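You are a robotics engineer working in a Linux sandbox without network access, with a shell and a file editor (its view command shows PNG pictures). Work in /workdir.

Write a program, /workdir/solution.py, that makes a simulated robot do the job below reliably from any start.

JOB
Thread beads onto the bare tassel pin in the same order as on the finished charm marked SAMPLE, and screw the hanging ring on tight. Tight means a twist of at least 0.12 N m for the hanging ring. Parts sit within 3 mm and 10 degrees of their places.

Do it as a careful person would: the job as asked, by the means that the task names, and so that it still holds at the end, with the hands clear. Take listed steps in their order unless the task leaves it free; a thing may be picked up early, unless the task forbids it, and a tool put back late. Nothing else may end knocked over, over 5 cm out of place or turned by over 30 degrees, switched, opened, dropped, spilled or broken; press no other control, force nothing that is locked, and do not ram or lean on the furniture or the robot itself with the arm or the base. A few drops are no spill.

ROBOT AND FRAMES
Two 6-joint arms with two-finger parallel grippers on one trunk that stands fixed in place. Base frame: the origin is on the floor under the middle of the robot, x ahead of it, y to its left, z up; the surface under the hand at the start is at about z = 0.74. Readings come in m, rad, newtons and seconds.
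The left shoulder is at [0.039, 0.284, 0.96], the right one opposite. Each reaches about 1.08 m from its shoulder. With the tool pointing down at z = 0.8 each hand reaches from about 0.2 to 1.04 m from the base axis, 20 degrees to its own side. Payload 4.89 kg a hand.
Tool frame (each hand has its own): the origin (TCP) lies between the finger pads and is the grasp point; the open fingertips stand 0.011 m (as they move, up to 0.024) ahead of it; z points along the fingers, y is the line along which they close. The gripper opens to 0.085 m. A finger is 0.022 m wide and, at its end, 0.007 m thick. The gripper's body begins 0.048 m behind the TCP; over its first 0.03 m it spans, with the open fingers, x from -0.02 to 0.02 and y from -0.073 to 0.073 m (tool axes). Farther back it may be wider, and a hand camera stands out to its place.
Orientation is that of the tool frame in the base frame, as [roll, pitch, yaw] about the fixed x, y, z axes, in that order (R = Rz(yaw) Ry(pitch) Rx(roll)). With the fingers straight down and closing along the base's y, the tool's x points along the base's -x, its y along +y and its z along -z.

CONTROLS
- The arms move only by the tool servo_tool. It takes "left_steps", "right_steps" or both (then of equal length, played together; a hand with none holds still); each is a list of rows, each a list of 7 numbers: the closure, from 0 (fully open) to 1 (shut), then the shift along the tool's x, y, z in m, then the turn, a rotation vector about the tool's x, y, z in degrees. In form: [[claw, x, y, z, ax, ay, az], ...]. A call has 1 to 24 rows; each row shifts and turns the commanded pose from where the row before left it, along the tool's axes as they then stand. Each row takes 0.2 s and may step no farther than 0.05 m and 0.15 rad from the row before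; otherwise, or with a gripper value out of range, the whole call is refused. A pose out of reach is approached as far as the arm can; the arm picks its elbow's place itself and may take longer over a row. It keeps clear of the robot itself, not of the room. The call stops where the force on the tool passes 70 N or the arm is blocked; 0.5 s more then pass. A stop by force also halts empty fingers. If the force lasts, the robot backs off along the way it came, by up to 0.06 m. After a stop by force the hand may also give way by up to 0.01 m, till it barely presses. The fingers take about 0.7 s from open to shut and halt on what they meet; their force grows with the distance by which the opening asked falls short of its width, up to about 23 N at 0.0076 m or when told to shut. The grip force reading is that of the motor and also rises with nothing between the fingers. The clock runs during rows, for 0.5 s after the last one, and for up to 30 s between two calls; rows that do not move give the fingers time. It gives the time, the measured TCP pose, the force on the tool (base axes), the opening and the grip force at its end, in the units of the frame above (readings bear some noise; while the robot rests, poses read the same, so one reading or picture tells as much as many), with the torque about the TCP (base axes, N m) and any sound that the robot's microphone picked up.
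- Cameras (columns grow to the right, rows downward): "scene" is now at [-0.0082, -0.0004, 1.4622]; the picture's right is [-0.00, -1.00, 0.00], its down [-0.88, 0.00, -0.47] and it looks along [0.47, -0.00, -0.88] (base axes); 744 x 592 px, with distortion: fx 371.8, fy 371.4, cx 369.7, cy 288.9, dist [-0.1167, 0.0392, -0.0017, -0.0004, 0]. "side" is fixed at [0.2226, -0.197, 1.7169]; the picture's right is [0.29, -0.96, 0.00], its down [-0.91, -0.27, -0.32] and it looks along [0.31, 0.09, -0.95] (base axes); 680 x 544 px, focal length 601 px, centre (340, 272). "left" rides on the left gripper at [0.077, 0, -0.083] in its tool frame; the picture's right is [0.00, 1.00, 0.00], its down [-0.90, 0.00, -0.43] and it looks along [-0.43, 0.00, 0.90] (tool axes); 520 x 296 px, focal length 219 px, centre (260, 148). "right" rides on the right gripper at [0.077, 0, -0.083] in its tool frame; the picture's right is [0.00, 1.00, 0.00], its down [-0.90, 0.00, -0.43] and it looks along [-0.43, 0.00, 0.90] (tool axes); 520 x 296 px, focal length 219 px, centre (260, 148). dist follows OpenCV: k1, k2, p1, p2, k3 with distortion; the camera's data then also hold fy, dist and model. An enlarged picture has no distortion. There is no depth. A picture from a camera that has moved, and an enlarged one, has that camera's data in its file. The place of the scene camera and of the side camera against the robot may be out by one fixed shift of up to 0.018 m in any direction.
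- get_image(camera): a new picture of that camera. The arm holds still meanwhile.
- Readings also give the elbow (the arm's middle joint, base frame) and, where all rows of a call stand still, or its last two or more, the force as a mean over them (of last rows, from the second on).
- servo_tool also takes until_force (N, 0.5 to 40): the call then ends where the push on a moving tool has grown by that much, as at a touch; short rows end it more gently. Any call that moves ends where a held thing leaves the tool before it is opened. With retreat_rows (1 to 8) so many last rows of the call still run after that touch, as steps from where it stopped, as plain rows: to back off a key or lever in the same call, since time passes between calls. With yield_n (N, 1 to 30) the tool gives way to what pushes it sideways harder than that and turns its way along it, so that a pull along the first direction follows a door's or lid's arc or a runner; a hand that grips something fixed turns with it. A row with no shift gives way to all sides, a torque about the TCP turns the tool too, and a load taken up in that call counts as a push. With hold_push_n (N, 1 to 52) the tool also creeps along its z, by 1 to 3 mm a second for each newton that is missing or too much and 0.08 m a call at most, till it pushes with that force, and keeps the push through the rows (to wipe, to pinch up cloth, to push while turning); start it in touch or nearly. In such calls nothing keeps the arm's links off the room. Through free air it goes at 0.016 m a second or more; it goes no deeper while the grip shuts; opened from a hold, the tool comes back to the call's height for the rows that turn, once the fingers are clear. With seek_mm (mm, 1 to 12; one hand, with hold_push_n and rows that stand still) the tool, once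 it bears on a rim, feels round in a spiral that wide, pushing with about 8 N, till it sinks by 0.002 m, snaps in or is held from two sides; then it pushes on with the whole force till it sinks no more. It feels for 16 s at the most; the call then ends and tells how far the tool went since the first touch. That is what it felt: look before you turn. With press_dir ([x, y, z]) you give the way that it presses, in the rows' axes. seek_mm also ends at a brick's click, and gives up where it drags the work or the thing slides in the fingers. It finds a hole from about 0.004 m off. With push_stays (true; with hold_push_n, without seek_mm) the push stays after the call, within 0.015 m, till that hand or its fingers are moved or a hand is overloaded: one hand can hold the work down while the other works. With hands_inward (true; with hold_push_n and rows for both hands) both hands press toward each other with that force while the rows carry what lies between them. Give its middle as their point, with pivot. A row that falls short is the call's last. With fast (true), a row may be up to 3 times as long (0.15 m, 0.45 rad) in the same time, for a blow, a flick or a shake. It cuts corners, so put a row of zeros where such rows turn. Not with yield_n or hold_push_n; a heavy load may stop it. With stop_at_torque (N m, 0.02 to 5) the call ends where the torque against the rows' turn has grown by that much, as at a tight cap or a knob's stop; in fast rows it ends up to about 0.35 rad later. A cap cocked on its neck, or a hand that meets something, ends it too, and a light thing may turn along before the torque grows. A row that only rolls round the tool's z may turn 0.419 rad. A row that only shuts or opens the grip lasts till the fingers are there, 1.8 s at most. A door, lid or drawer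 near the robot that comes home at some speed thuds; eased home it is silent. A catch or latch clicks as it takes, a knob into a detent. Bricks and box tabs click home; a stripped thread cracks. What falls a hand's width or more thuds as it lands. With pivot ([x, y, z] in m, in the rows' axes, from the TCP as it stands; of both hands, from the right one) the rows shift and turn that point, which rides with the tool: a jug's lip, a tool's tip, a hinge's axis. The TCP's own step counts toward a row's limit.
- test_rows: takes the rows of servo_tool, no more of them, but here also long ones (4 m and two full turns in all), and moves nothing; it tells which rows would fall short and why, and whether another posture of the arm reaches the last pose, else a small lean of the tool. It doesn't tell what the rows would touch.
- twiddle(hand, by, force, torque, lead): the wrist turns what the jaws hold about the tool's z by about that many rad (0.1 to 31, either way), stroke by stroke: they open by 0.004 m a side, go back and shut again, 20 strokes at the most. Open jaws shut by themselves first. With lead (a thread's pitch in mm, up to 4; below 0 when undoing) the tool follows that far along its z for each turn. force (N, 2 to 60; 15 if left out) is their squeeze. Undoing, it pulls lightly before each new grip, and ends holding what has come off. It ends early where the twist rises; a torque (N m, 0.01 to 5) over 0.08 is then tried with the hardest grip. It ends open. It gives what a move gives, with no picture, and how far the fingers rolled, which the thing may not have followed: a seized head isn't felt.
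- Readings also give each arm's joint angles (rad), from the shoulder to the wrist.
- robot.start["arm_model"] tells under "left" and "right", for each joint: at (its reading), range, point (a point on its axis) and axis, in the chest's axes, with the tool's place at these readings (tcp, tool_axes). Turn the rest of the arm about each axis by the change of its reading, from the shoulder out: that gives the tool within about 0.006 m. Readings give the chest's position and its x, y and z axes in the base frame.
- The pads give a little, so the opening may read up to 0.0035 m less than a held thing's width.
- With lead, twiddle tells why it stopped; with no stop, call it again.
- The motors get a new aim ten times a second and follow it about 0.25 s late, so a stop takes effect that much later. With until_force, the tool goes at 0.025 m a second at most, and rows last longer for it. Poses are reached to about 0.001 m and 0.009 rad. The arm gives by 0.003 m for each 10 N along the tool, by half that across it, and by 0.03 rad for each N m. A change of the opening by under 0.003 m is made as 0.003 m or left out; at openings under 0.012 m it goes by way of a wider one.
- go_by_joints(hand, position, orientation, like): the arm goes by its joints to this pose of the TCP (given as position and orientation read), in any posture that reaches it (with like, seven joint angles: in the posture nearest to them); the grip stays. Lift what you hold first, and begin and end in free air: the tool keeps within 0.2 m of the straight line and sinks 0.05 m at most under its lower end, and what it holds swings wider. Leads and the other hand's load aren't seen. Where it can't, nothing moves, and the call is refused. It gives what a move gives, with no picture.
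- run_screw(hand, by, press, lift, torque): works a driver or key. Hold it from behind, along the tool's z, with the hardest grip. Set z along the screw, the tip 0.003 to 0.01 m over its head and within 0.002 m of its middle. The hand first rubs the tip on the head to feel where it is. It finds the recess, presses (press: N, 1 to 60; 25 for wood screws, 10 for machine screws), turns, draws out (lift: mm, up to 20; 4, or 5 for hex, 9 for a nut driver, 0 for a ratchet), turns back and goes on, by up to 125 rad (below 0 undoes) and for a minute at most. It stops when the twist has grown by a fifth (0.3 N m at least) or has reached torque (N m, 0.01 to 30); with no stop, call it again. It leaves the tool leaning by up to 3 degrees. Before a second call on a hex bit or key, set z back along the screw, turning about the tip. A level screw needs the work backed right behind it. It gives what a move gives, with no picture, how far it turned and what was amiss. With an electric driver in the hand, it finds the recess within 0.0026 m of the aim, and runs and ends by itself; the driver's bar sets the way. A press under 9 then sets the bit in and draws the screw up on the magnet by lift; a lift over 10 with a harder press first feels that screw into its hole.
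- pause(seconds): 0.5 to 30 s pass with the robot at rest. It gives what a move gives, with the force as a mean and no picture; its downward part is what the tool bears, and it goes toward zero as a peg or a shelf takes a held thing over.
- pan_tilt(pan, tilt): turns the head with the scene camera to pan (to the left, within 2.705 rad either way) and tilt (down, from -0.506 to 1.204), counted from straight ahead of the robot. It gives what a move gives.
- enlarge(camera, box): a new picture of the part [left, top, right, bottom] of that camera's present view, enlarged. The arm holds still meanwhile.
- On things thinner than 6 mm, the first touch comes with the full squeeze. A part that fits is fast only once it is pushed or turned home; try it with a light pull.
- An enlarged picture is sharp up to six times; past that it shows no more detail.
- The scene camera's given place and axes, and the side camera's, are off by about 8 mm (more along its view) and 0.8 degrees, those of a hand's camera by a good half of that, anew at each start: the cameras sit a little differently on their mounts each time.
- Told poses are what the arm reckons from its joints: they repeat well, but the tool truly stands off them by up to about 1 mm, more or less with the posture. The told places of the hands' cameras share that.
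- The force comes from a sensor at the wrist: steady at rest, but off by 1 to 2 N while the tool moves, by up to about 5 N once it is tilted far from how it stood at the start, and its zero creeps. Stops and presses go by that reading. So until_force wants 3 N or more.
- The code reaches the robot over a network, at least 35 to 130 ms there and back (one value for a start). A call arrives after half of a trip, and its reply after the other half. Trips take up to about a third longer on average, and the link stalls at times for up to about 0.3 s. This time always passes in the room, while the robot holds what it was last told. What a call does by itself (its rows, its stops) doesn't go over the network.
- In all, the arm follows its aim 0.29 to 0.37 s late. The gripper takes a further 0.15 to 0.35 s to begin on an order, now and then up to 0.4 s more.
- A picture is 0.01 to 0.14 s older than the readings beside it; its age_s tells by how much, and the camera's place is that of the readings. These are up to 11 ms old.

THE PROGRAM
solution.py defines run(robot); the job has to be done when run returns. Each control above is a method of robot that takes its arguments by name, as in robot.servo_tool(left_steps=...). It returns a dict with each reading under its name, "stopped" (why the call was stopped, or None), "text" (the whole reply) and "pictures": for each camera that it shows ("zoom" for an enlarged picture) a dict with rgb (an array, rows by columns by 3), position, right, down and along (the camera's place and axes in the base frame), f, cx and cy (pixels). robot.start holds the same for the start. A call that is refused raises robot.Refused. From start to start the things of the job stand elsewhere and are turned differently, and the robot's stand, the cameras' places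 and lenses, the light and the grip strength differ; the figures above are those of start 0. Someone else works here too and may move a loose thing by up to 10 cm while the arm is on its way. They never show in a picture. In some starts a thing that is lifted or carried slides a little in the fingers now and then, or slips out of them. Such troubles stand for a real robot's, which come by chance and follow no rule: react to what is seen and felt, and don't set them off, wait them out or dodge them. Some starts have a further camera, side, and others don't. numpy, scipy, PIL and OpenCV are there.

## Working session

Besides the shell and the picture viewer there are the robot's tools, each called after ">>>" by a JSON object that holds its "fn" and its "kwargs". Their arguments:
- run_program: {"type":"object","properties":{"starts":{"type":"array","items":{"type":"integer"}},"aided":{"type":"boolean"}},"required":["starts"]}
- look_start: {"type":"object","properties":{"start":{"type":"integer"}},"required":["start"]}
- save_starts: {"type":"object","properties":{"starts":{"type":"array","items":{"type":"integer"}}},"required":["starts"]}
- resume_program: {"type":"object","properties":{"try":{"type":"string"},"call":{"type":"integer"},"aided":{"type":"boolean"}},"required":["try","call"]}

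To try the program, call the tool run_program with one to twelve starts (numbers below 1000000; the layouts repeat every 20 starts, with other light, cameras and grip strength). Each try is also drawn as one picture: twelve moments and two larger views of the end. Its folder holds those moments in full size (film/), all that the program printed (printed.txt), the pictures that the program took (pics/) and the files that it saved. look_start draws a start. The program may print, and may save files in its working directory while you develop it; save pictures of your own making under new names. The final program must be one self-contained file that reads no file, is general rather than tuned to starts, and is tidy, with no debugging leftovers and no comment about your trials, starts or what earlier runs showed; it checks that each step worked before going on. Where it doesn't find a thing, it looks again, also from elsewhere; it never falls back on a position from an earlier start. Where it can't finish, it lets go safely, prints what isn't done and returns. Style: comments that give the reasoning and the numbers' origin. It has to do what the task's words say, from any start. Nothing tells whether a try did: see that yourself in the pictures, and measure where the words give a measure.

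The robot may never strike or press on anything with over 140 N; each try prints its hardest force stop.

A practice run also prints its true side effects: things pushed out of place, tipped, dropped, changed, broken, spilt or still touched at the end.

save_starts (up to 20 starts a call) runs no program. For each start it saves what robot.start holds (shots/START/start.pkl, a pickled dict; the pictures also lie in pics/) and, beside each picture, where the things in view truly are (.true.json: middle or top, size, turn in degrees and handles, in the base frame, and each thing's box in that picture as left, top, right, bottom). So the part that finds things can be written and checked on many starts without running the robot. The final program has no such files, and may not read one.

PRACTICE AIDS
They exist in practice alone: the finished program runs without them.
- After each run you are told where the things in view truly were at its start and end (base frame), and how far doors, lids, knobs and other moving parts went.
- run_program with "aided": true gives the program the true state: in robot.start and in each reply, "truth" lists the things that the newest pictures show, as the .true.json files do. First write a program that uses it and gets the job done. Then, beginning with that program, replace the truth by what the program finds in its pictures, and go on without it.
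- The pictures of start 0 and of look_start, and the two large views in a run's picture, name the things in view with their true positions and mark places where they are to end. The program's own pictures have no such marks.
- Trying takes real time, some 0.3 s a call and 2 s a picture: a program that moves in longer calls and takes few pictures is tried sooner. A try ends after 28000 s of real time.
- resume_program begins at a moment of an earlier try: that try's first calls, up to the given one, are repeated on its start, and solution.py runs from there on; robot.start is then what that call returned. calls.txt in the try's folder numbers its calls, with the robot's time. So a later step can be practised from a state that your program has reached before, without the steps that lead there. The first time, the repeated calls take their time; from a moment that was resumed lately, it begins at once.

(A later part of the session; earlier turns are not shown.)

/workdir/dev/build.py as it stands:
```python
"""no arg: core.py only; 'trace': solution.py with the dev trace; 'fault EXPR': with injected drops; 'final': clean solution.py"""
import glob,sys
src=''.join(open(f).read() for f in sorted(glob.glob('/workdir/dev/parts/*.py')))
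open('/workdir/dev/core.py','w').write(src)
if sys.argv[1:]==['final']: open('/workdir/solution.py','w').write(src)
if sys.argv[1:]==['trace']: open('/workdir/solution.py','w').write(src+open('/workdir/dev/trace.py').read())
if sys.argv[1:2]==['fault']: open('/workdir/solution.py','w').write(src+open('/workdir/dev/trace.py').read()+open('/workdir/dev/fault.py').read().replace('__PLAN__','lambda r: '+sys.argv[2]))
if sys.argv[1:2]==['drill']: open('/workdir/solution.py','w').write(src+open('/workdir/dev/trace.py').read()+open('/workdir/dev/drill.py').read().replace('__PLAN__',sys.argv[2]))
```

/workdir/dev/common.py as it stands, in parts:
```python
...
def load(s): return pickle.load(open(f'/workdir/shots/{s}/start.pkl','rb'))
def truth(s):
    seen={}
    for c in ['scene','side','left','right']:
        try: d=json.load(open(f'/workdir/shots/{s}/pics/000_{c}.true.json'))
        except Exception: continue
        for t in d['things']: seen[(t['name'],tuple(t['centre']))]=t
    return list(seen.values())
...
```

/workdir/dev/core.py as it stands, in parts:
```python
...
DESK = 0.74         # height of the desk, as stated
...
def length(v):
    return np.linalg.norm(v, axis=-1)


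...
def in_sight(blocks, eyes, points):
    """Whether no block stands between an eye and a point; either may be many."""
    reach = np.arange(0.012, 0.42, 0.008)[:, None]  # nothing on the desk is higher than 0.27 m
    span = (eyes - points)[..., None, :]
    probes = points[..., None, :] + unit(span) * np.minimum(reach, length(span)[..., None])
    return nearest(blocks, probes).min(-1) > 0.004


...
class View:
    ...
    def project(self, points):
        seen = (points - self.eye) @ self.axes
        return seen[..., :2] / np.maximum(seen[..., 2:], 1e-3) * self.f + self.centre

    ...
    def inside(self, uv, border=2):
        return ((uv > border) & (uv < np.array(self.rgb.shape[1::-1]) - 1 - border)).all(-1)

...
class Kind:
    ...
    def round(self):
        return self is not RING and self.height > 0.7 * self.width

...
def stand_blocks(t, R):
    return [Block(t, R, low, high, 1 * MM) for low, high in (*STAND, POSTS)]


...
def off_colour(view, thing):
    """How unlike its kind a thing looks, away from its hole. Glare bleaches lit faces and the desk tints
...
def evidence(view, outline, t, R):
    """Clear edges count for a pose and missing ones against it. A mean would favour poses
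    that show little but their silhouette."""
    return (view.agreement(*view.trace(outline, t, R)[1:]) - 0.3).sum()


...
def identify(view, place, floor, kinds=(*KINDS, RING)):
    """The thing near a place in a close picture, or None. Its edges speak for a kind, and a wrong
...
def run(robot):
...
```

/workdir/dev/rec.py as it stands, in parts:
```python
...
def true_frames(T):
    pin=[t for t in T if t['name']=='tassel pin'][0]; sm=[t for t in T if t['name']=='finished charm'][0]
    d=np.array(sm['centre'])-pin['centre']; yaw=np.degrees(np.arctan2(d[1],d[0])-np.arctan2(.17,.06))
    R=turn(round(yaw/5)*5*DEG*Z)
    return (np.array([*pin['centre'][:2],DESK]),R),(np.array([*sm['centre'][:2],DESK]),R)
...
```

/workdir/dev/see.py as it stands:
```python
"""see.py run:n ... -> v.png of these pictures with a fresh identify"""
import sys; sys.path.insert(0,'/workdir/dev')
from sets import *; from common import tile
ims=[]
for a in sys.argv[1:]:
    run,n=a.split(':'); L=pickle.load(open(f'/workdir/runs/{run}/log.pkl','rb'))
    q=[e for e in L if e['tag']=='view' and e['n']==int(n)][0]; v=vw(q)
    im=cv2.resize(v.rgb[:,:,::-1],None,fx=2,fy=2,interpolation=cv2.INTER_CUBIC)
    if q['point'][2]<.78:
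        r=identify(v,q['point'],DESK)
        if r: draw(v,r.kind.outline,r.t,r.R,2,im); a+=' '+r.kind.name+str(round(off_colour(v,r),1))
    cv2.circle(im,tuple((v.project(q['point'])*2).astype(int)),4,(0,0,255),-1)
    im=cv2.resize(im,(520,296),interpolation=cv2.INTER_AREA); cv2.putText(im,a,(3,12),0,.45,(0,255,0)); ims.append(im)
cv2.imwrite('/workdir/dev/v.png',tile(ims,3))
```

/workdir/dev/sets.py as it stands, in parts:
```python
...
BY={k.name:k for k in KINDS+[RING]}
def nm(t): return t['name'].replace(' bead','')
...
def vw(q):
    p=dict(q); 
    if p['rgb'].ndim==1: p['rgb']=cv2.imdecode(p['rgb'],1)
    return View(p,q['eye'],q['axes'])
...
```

```bash
cd /workdir; cat > /tmp/r7.py <<'E'
import sys,os; sys.path.insert(0,'/workdir/dev')
from sets import *
from common import truth
from multiprocessing import Pool
cv2.setNumThreads(1)
def per(run):
    s=int(run.split('start')[1])%20; F=true_frames(truth(s)); out=[]
    for q in pickle.load(open(f'/workdir/runs/{run}/log.pkl','rb')):
        if q['tag']!='view' or not q.get('truth'): continue
        for t,R in F:
            for side in (-1,1):
                p=t+R@(0,side*.058,.01); d=length(p-q['eye'])
                if q['f']/d<2600: continue
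                v=vw(q)
                if not v.inside(v.project(p),60) or not in_sight(stand_blocks(t,R),v.eye,p): continue
                T=[(nm(x),x['tilt']) for x in q['truth'] if nm(x) in BY and length(np.array(x['centre'])-p)<.022]
                th=identify(v,p,DESK)
                out.append((run,q['n'],T,th and (th.kind.name,round(evidence(v,th.kind.outline,th.t,th.R)),round(off_colour(v,th),1),round(length(th.middle-p)*1000),round(np.degrees(np.arccos(abs(th.R[2,2])))))))
    return out
runs=[os.path.basename(p) for g in sys.argv[1:] for p in sorted(glob.glob('/workdir/runs/'+g))]
with Pool(2) as P: R=sum(P.map(per,runs,1),[])
print(len(R),sum(r[3] is None for r in R if not r[2]),sum(not r[2] for r in R))
for r in R:
    if r[2] or r[3]: print(r)
E
time timeout 550 python /tmp/r7.py '042*' '041*' | cut -c1-150 | head -70
```

```text
71 66 68
('042_start143', 881, [('hanging ring', 67)], None)
('042_start143', 882, [('hanging ring', 67)], ('gold spacer', 15, np.float64(0.2), 7, 88))
('042_start143', 883, [('hanging ring', 67)], None)
('041_start184', 465, [], ('hanging ring', 26, np.float64(1.6), 8, 71))
('041_start191', 256, [], ('gold spacer', 17, np.float64(0.7), 6, 23))
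real	1m9.150s
user	2m10.238s
sys	0m0.600s
```

```bash
cd /workdir; python dev/see.py 042_start143:881 042_start143:882 042_start143:883; grep -v "fingers\|LINE" runs/042_start146/trace.txt | sed -n '/FAULT plate hang/,$p' | cut -c1-150 | grep -v "identify None\|twist" | head -40
```

```text
[525 t=796] FAULT plate hanging ring {'name': 'hanging ring', 'centre': [0.546, 0.081, 0.863], 'size': [0.02, 0.015, 0.035], 'yaw': -57.0, 'tilt': 0, 
[525 t=796] TROUBLE in seat_ring Trouble('injected')
[528 t=801] settle stand_outline [487.8, -60.1, 740.0] 0.54
[529 t=801] stack ['gold ', 'red b', 'long ', 'black', 'rose ', 'white', 'green', 'gold ']
[542 t=817] identify hanging ring [548.0, 79.9, 856.0] tilt 0/0 err [-0.2, 0.4, 0.1]
[546 t=824] identify hanging ring [545.8, 81.4, 860.8] tilt 0/0 err [0.1, 0.9, 0.1]
[549 t=824] identify hanging ring [545.8, 81.4, 860.8] tilt 0/0 err [0.1, 0.8, 0.1]
[549 t=824] TROUBLE in reach_for Trouble('no grip reaches the hanging ring where it lay')
[552 t=838] settle stand_outline [488.2, -59.9, 740.0] 0.54
[553 t=838] stack ['gold ', 'red b', 'long ', 'black', 'rose ', 'white', 'green', 'gold ']
[557 t=846] identify hanging ring [546.1, 81.8, 860.8] tilt 0/0 err [-0.1, 0.8, 0.1]
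[561 t=846] identify hanging ring [546.1, 81.8, 860.8] tilt 0/0 err [-0.1, 0.7, 0.1]
[561 t=846] TROUBLE in reach_for Trouble('no grip reaches the hanging ring where it lay')
[564 t=860] settle stand_outline [487.8, -60.2, 740.0] 0.54
[565 t=860] stack ['gold ', 'red b', 'long ', 'black', 'rose ', 'white', 'green', 'gold ']
[565 t=860] NUDGE hanging ring [545.9, 81.7, 851.9]
[572 t=909] SOUND heard: thud
[580 t=916] identify hanging ring [684.0, -30.0, 750.0] tilt 80/104 err [1.1, 1.1, 0.3]
[588 t=927] identify hanging ring [681.6, -27.6, 746.7] tilt 76/104 err [0.5, 0.7, -0.0]
[588 t=927] TROUBLE in reach_for Trouble('no grip reaches the hanging ring where it lay')
[591 t=938] settle stand_outline [488.4, -59.8, 740.0] 0.57
[592 t=938] stack ['gold ', 'red b', 'long ', 'black', 'rose ', 'white', 'green', 'gold ']
[597 t=945] identify hanging ring [680.9, -28.0, 746.6] tilt 77/104 err [0.7, 0.6, 0.1]
[597 t=945] TROUBLE in reach_for Trouble('no grip reaches the hanging ring where it lay')
[600 t=955] settle stand_outline [488.6, -59.5, 740.0] 0.56
[601 t=955] stack ['gold ', 'red b', 'long ', 'black', 'rose ', 'white', 'green', 'gold ']
[601 t=955] NUDGE hanging ring [686.7, -34.7, 748.7]
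[608 t=1003] STOP stopped in row 22 (right hand): the force on the tool changed by as much as was asked; the commanded pose now 
[615 t=1010] identify hanging ring [678.0, -4.0, 750.0] tilt 77/104 err [0.0, 0.5, 0.1]
[621 t=1023] identify hanging ring [673.3, -1.8, 746.7] tilt 75/104 err [0.4, 0.3, -0.3]
[621 t=1023] TROUBLE in reach_for Trouble('no grip reaches the hanging ring where it lay')
[624 t=1033] settle stand_outline [486.9, -59.8, 740.0] 0.54
[625 t=1033] stack ['gold ', 'red b', 'long ', 'black', 'rose ', 'white', 'green', 'gold ']
[631 t=1040] identify hanging ring [673.6, -2.0, 746.4] tilt 75/104 err [0.7, 1.0, -0.3]
[631 t=1040] TROUBLE in reach_for Trouble('no grip reaches the hanging ring where it lay')
[634 t=1051] settle stand_outline [487.6, -59.3, 740.0] 0.54
[635 t=1051] stack ['gold ', 'red b', 'long ', 'black', 'rose ', 'white', 'green', 'gold ']
[635 t=1051] NUDGE hanging ring [682.5, -2.3, 748.7]
[639 t=1094] STOP stopped in row 14 (right hand): the force on the tool changed by as much as was asked; the commanded pose now 
[646 t=1099] identify hanging ring [674.0, -1.2, 746.4] tilt 76/104 err [0.2, 0.7, -0.0]
```

View /workdir/dev/v.png

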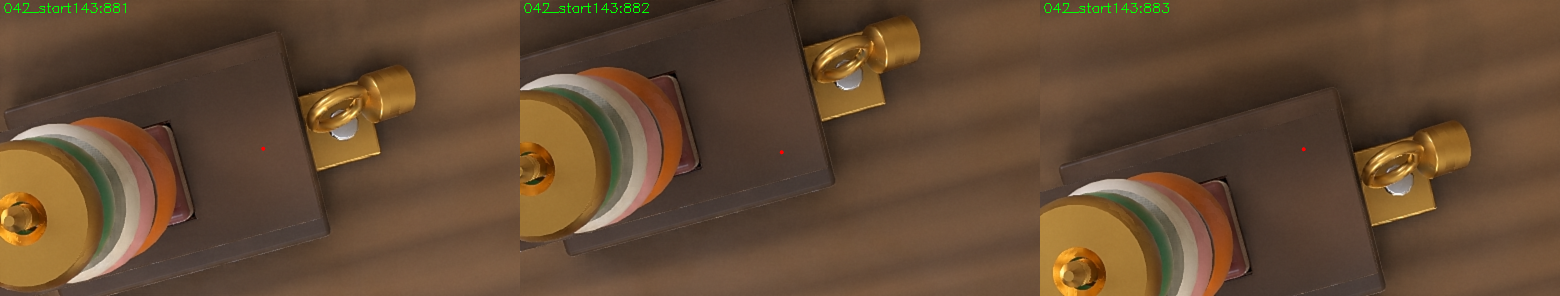

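```bash
cd /workdir && cp -r dev/parts dev/parts_ctx11 && python dev/build.py final && wc solution.py && awk 'length>120' solution.py | head && python -c "import ast;ast.parse(open('solution.py').read())" && grep -n -i -E "truth|open\(|pickle|trace|fault|debug|start [0-9]|run [0-9]" solution.py | head -20
```

```text
 1881 12952 94962 solution.py
37:    return np.arccos(np.clip((np.trace(R, axis1=-2, axis2=-1) - 1) / 2, -1, 1))
190:    def trace(self, outline, t, R):
204:        points, _, normal = view.trace(outline, t, R)
236:            points, uv, normal = view.trace(outline, t, R)
855:    return (view.agreement(*view.trace(outline, t, R)[1:]) - 0.3).sum()
1363:        # The tips start 4 mm behind the thing, and low, or they may ride up on it. Where need be, they
1622:            fault = "got no proper hold of" if there else "touched something before"
1623:            raise Trouble(f"the fingers {fault} the {kind.name}")
```

```bash
cd /workdir && sed -n 1,420p solution.py
```

```text
"""Thread the beads onto the tassel pin in the sample's order and screw the hanging ring on."""
import copy
from collections import Counter
from dataclasses import dataclass, replace
from functools import cached_property, partial
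from itertools import islice, product

import cv2
import numpy as np
from scipy.spatial.transform import Rotation, Slerp

X, Y, Z = np.eye(3)
MM, DEG = 0.001, np.pi / 180

DESK = 0.74         # height of the desk, as stated
OPEN = 0.0852       # the gap that the fully open fingers read
MARGIN = 0.025      # room kept on free moves: model errors of 5 mm plus cut corners


class Trouble(Exception):
    """A step did not work."""


class Hopeless(Trouble):
    """Trying again would not help."""


# ---------------------------------------------------------------- geometry

def turn(vector):
    """Rotation matrices for rotation vectors."""
    return Rotation.from_rotvec(vector).as_matrix()


def angle(R):
    """How far rotation matrices turn."""
    return np.arccos(np.clip((np.trace(R, axis1=-2, axis2=-1) - 1) / 2, -1, 1))


def length(v):
    return np.linalg.norm(v, axis=-1)


def unit(v):
    return v / np.maximum(length(v), 1e-12)[..., None]


def dot(a, b):
    return (a * b).sum(-1)


def heading(yaw):
    """Level unit vectors."""
    return np.stack([np.cos(yaw), np.sin(yaw), np.zeros_like(yaw)], -1)


def bearing(v):
    """The yaw of a vector."""
    return np.arctan2(v[..., 1], v[..., 0])


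def swing(a, b):
    """The least rotation that takes the direction a to b."""
    return turn(unit(np.cross(a, b)) * np.arccos(np.clip(dot(a, b), -1, 1))[..., None])


def grid(*axes):
    """Every combination of the given values, one flat array for each axis."""
    return [values.ravel() for values in np.meshgrid(*axes, indexing="ij")]


def line(start, goal):
    """Poses along a straight move, close enough together to check for collisions."""
    (p, R), (q, S) = start, goal
    spin = Rotation.from_matrix(R.T @ S).as_rotvec()
    share = np.linspace(0, 1, 2 + int(max(length(q - p) / 0.008, length(spin) / 0.04)))[:, None]
    return p + share * (q - p), R @ turn(share * spin)


def join(*parts):
    """Chain paths, outlines or sets of balls, which all are pairs of arrays."""
    return np.concatenate([a for a, _ in parts]), np.concatenate([b for _, b in parts])


class Block:
    """An obstacle: a box with rounded edges. Without width it is a rod or a ball."""

    def __init__(self, origin, axes, low, high, radius=0.0):
        low, high = np.asarray(low, float), np.asarray(high, float)
        self.centre, self.axes = origin + axes @ (low + high) / 2, axes
        self.half, self.radius = (high - low) / 2, radius

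    @classmethod
    def rod(cls, a, b, radius):
        along = unit(b - a)
        return cls(a, swing(Z, along), (0, 0, 0), (0, 0, length(b - a)), radius)

    def distance(self, points):
        outside = np.maximum(np.abs((points - self.centre) @ self.axes) - self.half, 0)
        return np.sqrt(np.einsum("...i,...i", outside, outside)) - self.radius


def nearest(blocks, points):
    """The distance of each point from the nearest block."""
    least = np.full(points.shape[:-1], np.inf)
    for block in blocks:
        least = np.minimum(least, block.distance(points))
    return least


def in_sight(blocks, eyes, points):
    """Whether no block stands between an eye and a point; either may be many."""
    reach = np.arange(0.012, 0.42, 0.008)[:, None]  # nothing on the desk is higher than 0.27 m
    span = (eyes - points)[..., None, :]
    probes = points[..., None, :] + unit(span) * np.minimum(reach, length(span)[..., None])
    return nearest(blocks, probes).min(-1) > 0.004


# ---------------------------------------------------------------- pictures

def pick(image, uv):
    """An image's values at any array of pixel places."""
    flat = np.asarray(uv, np.float32).reshape(-1, 2)
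    sheet = np.resize(flat, (len(flat) // 1024 + 1, 1024, 2))  # remap wants a 2-D map
    values = cv2.remap(image, sheet, None, cv2.INTER_LINEAR, borderMode=cv2.BORDER_REPLICATE)
    return values.reshape(sheet.size // 2, -1)[:len(flat)].reshape(np.shape(uv)[:-1] + image.shape[2:])


def tint(rgb):
    """Colours as log ratios red/green and blue/green, which light and shade leave alone, and
    a log lightness that counts for less."""
    log = np.log(np.asarray(rgb, np.float32) + 4)
    return np.stack([log[..., 0] - log[..., 1], log[..., 2] - log[..., 1], 0.4 * log.mean(-1)], -1)


class View:
    """A picture with the pinhole camera that took it: its eye, and axes right, down, along."""

    def __init__(self, picture, eye, axes):
        self.rgb, self.f = picture["rgb"], picture["f"]
        self.centre = np.array([picture["cx"], picture["cy"]]) - 0.5
        self.eye, self.axes = eye, axes

    def within(self, p, R):
        """The same view, told in the frame of a pose."""
        view = copy.copy(self)
        view.eye, view.axes = (self.eye - p) @ R, R.T @ self.axes
        return view

    def project(self, points):
        seen = (points - self.eye) @ self.axes
        return seen[..., :2] / np.maximum(seen[..., 2:], 1e-3) * self.f + self.centre

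    def ray(self, uv):
        xy = (uv - self.centre) / self.f
        return np.concatenate([xy, np.ones_like(xy[..., :1])], -1) @ self.axes.T

    def at_height(self, uv, z):
        """Where pixels' rays meet a level plane."""
        ray = self.ray(uv)
        return self.eye + ray * (z - self.eye[2]) / ray[..., 2:]

    def inside(self, uv, border=2):
        return ((uv > border) & (uv < np.array(self.rgb.shape[1::-1]) - 1 - border)).all(-1)

    @cached_property
    def edges(self):
        """The colour gradient's tensor (xx - yy, 2 xy, xx + yy), scaled so that 1 stands well
        above the picture's grain. The root evens out light and dark parts."""
        image = cv2.GaussianBlur(np.sqrt(self.rgb.astype(np.float32) + 8), (0, 0), 1.0)
        gx, gy = cv2.Sobel(image, cv2.CV_32F, 1, 0), cv2.Sobel(image, cv2.CV_32F, 0, 1)
        xx, xy, yy = dot(gx, gx), dot(gx, gy), dot(gy, gy)
        return np.dstack([xx - yy, 2 * xy, xx + yy]) / (6 * np.median(xx + yy) + 1e-6)

    def across(self, uv, normal):
        """The strength of edges that lie across a normal, and that of all edges there."""
        edge, (nu, nv) = pick(self.edges, uv), np.moveaxis(normal, -1, 0)
        return edge[..., 0] * (nu * nu - nv * nv) + edge[..., 1] * 2 * nu * nv, edge[..., 2]

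    def agreement(self, uv, normal):
        """1 on a clear edge that runs as expected, 0 on none, -1 on one that crosses it."""
        strength, total = self.across(uv, normal)
        return strength / (total + 1)

    def draw(self, points, tangents):
        """The pixels of points on edges, and the edges' normals there."""
        uv = self.project(points)
        return uv, unit(self.project(points + 1e-4 * tangents) - uv)[..., ::-1] * (-1, 1)

    def trace(self, outline, t, R):
        """The points of a body's outline that are in the picture, their pixels and normals.
        An outline gives points and tangents in the body's frame for an eye in that frame."""
        points, tangents = outline((self.eye - t) @ R)
        points = t + points @ R.T
        uv, normal = self.draw(points, tangents @ R.T)
        keep = self.inside(uv)
        return points[keep], uv[keep], normal[keep]


def matches(views, outline, t, R, shifts):
    """How well a body's outline agrees with the edges in the views, up to 1, for each shift."""
    scores = []
    for view in views:
        points, _, normal = view.trace(outline, t, R)
        scores.append(view.agreement(view.project(points + shifts[:, None]), normal))
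    scores = np.concatenate(scores, 1)
    return scores.sum(1) / max(scores.shape[1], 20)


def match(views, outline, t, R):
    return matches(views, outline, t, R, np.zeros((1, 3)))[0]


def search(views, outline, t, R, shifts):
    """The place that matches best among many near t."""
    return t + shifts[matches(views, outline, t, R, shifts).argmax()]


def lattice(step, *spans):
    """Shifts on a grid, out to the given vectors and their opposites."""
    counts = [np.linspace(-1, 1, 2 * int(np.ceil(length(span) / step)) + 1) for span in spans]
    return np.stack(grid(*counts), -1) @ np.array(spans)


def fit(views, outline, t0, R0, slack, reaches=(6, 4, 3, 2, 1.5, 1.5)):
    """Draw a body's outline onto the edges of the views, and give its pose and its match.

    Each outline point looks along its normal for an edge, within ever fewer pixels, and a
    robust least-squares step moves the body. slack says how far it may plausibly be off:
    three shifts and three turns, along and about the axes of the views' frame."""
    change, prior = np.zeros(6), 1 / np.square(slack)
    for reach in reaches:
        t, R = t0 + change[:3], turn(change[3:]) @ R0
        slopes, misses, weights = [], [], []
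        for view in views:
            points, uv, normal = view.trace(outline, t, R)
            if len(uv) == 0:
                continue
            offset = np.arange(-reach - 0.5, reach + 0.51, 0.5)
            strength, _ = view.across(uv[:, None] + offset[:, None] * normal[:, None], normal[:, None])
            strength = np.log1p(np.maximum(strength, 0))
            left, middle, right = strength[:, :-2], strength[:, 1:-1], strength[:, 2:]
            worth = (((middle >= left) & (middle > right)) * np.minimum(middle, 2.5)
                     * np.exp(-0.5 * (offset[1:-1] / reach) ** 2))
            best = np.arange(len(uv)), worth.argmax(1)
            bend = np.minimum(left[best] - 2 * middle[best] + right[best], -1e-6)
            misses.append(offset[1:-1][best[1]] + np.clip((left - right)[best] / bend / 4, -0.25, 0.25))
            weights.append(np.minimum(worth[best], 1))
            seen = (points - view.eye) @ view.axes
            slope = np.c_[normal, -dot(normal, seen[:, :2]) / seen[:, 2]] @ view.axes.T * view.f / seen[:, 2:]
            slopes.append(np.c_[slope, np.cross(points - t, slope)])
        if not slopes:
            break
        slope, miss, weight = map(np.concatenate, (slopes, misses, weights))
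        step = np.zeros(6)
        for _ in range(4):
            # The 4 allows for neighbouring points erring together.
            heavy = slope.T * weight / (1 + (3 * (miss - slope @ step) / reach) ** 2) / 4
            step = np.linalg.solve(heavy @ slope + np.diag(prior), heavy @ miss - prior * change)
        change += step
    t, R = t0 + change[:3], turn(change[3:]) @ R0
    return t, R, match(views, outline, t, R)


def segments(pairs, step):
    """Points and tangents along straight edges."""
    parts = []
    for a, b in np.asarray(pairs, float):
        count = max(2, int(length(b - a) / step))
        parts.append((a + np.outer((np.arange(count) + 0.5) / count, b - a), np.tile(unit(b - a), (count, 1))))
    return join(*parts)


def circle(radius, height, count):
    around = np.arange(count) * 2 * np.pi / count
    return radius * heading(around) + height * Z, heading(around + np.pi / 2)


def box_edges(low, high, eye):
    """The edges of a box that can be seen from an eye."""
    ends, pairs = np.array([low, high], float), []
    for k, a, b in zip(*grid(range(3), (0, 1), (0, 1))):
        i, j = (k + 1) % 3, (k + 2) % 3
        if (eye[i] - ends[a, i]) * (2 * a - 1) > 0 or (eye[j] - ends[b, j]) * (2 * b - 1) > 0:
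            edge = ends.copy()
            edge[:, i], edge[:, j] = ends[a, i], ends[b, j]
            pairs.append(edge)
    return pairs


def silhouette(cloud, eye, count):
    """Points and tangents round a convex cloud as an eye sees it."""
    look = unit(cloud.mean(0) - eye)
    frame = swing(Z, look)
    seen = (cloud - eye) @ frame
    flat = seen[:, :2] / seen[:, 2:]
    hull = cv2.convexHull((flat * 1e3).astype(np.float32), returnPoints=False).ravel()
    hull = np.r_[hull, hull[0]]
    way = np.r_[0, np.cumsum(length(np.diff(flat[hull], axis=0)))]
    marks = (np.arange(count) + 0.5) * way[-1] / count
    k = np.searchsorted(way, marks) - 1
    run = cloud[hull[k + 1]] - cloud[hull[k]]
    return cloud[hull[k]] + run * ((marks - way[k]) / np.diff(way)[k])[:, None], unit(run)


# ---------------------------------------------------------------- beads and ring

@dataclass(frozen=True)
class Kind:
    """A kind of bead: a barrel about z with two flat faces, its middle at the origin."""
    name: str
    width: float
    height: float
    face: float     # width of the flat faces
    colour: tuple   # its tint, with the lightness counted from that of the ground

    @property
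    def round(self):
        return self is not RING and self.height > 0.7 * self.width

    @cached_property
    def cloud(self):
        """Points on the surface; its profile is a circular arc."""
        bulge, half = (self.width - self.face) / 2 + 1e-6, self.height / 2
        arc = (half ** 2 + bulge ** 2) / (2 * bulge)
        return np.vstack([circle(self.width / 2 - arc + np.sqrt(arc ** 2 - z ** 2), z, 40)[0]
                          for z in np.linspace(-half, half, 9)])

    def unlike(self, tints):
        """How far tints lie from this kind's, in units of the spread between lamps and cameras.
        The strength of a colour and its lightness vary more than its hue."""
        hue = np.array([*self.colour[:2], 0])
        axes = np.array([unit(hue), np.cross(Z, unit(hue)), Z])
        return length((tints - self.colour) @ axes.T / (0.15 + 0.25 * length(hue), 0.14 + 0.04 * length(hue), 0.2))

    def rims(self, side):
        """The rim of the top (+1) or bottom (-1) face, and that of the hole in it."""
        return join(circle(self.face / 2, side * self.height / 2, 20), circle(MOUTH / 2, side * self.height / 2, 14))

    def outline(self, eye):
        """The silhouette, and the rims of a face that looks toward the eye."""
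        shown = abs(eye[2]) - self.height / 2 > 0.2 * length(eye)
        return join(silhouette(self.cloud, eye, 48), *[self.rims(np.sign(eye[2]))] * bool(shown))


class Ring(Kind):
    """The hanging ring: a cap, which is its barrel, under a loop in the x-z plane."""
    LOOP, WIRE, RISE = 8.6 * MM, 1.9 * MM, 17.7 * MM    # the loop's radii; its middle over the cap's
    SPAN = 2 * (LOOP + WIRE)

    @cached_property
    def wire(self):
        """Points along the middle of the wire, and its tangents."""
        points, tangents = (part[:, [0, 2, 1]] for part in circle(self.LOOP, 0, 32))
        return points + self.RISE * Z, tangents

    @cached_property
    def loop(self):
        """Points on the loop's outer side."""
        rims = [circle(self.LOOP + self.WIRE * np.cos(a), self.WIRE * np.sin(a), 48)[0]
                for a in np.linspace(-1.6, 1.6, 9)]
        return np.vstack(rims)[:, [0, 2, 1]] + self.RISE * Z

    def outline(self, eye):
        """The cap's silhouette and nearer rim and the loop's outer and inner edge, less what is hidden."""
        middle, tangents = self.wire
        edge = self.WIRE * unit(np.cross(tangents, eye - middle))
        inward = dot(edge, self.RISE * Z - middle) / (self.WIRE * self.LOOP)
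        inner = np.abs(inward) > 0.25   # seen edge-on, the loop shows no opening
        points, tangents = join(silhouette(self.cloud, eye, 32), silhouette(self.loop, eye, 48),
                                circle(self.width / 2, np.sign(eye[2]) * self.height / 2, 20),
                                ((middle + edge * np.sign(inward)[:, None])[inner], tangents[inner]))
        balls, radii = join((middle, np.full(len(middle), self.WIRE)), ([np.zeros(3)], [self.width / 2]))
        sight, toward = unit(eye - points)[:, None], balls - points[:, None]
        hidden = ((dot(toward, sight) > radii) & (length(np.cross(toward, sight)) < 0.85 * radii)).any(1)
        return points[~hidden], tangents[~hidden]


MOUTH = 6.6 * MM    # a bead's hole is 4 mm wide and opens out to this
# Sizes in mm and tints, as measured in close pictures.
KINDS = [Kind(name, width * MM, height * MM, face * MM, colour) for name, width, height, face, colour in [
    ("gold spacer", 19, 9, 16.7, (0.37, -0.93, -0.08)),
    ("red barrel", 21, 18, 16.2, (1.12, -0.33, -0.19)),
    ("long amber", 27, 30, 18.2, (0.64, -1.15, -0.08)),
    ("black disc", 23, 9, 20.3, (0.09, -0.1, -0.23)),
    ("rose quartz", 24, 20, 13.6, (0.37, -0.09, 0.12)),
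    ("white disc", 23, 9, 20.3, (0.04, -0.1, 0.29)),
    ("green jade", 19, 14, 14.1, (-0.55, -0.38, -0.08)),
    ("blue barrel", 21, 18, 16.2, (-0.19, 0.52, -0.18)),
    ("purple amethyst", 24, 20, 13.6, (0.41, 0.53, -0.12))]]
RING = Ring("hanging ring", 15 * MM, 12 * MM, 15 * MM, (0.4, -0.98, -0.17))


@dataclass(eq=False)
class Thing:
    """A bead or the ring, with its pose."""
    kind: Kind
    t: np.ndarray
    R: np.ndarray

    def balls(self):
        kind = self.kind
        if kind is RING:
            points, radii = np.outer((0, kind.RISE), Z), np.array([kind.width, kind.SPAN]) / 2
        else:
            points, radii = np.outer((-1, 1), Z) * max(kind.height - kind.face, 0) / 2, np.full(2, kind.width / 2)
        return self.t + points @ self.R.T, radii

    @property
    def middle(self):
        return self.balls()[0].mean(0)

    @property
    def fallen(self):
        """Whether this is the ring, and lies on its side."""
        return self.kind is RING and self.R[2, 2] < 0.9

    def blocks(self):
        return [Block.rod(point, point, radius) for point, radius in zip(*self.balls())]
```

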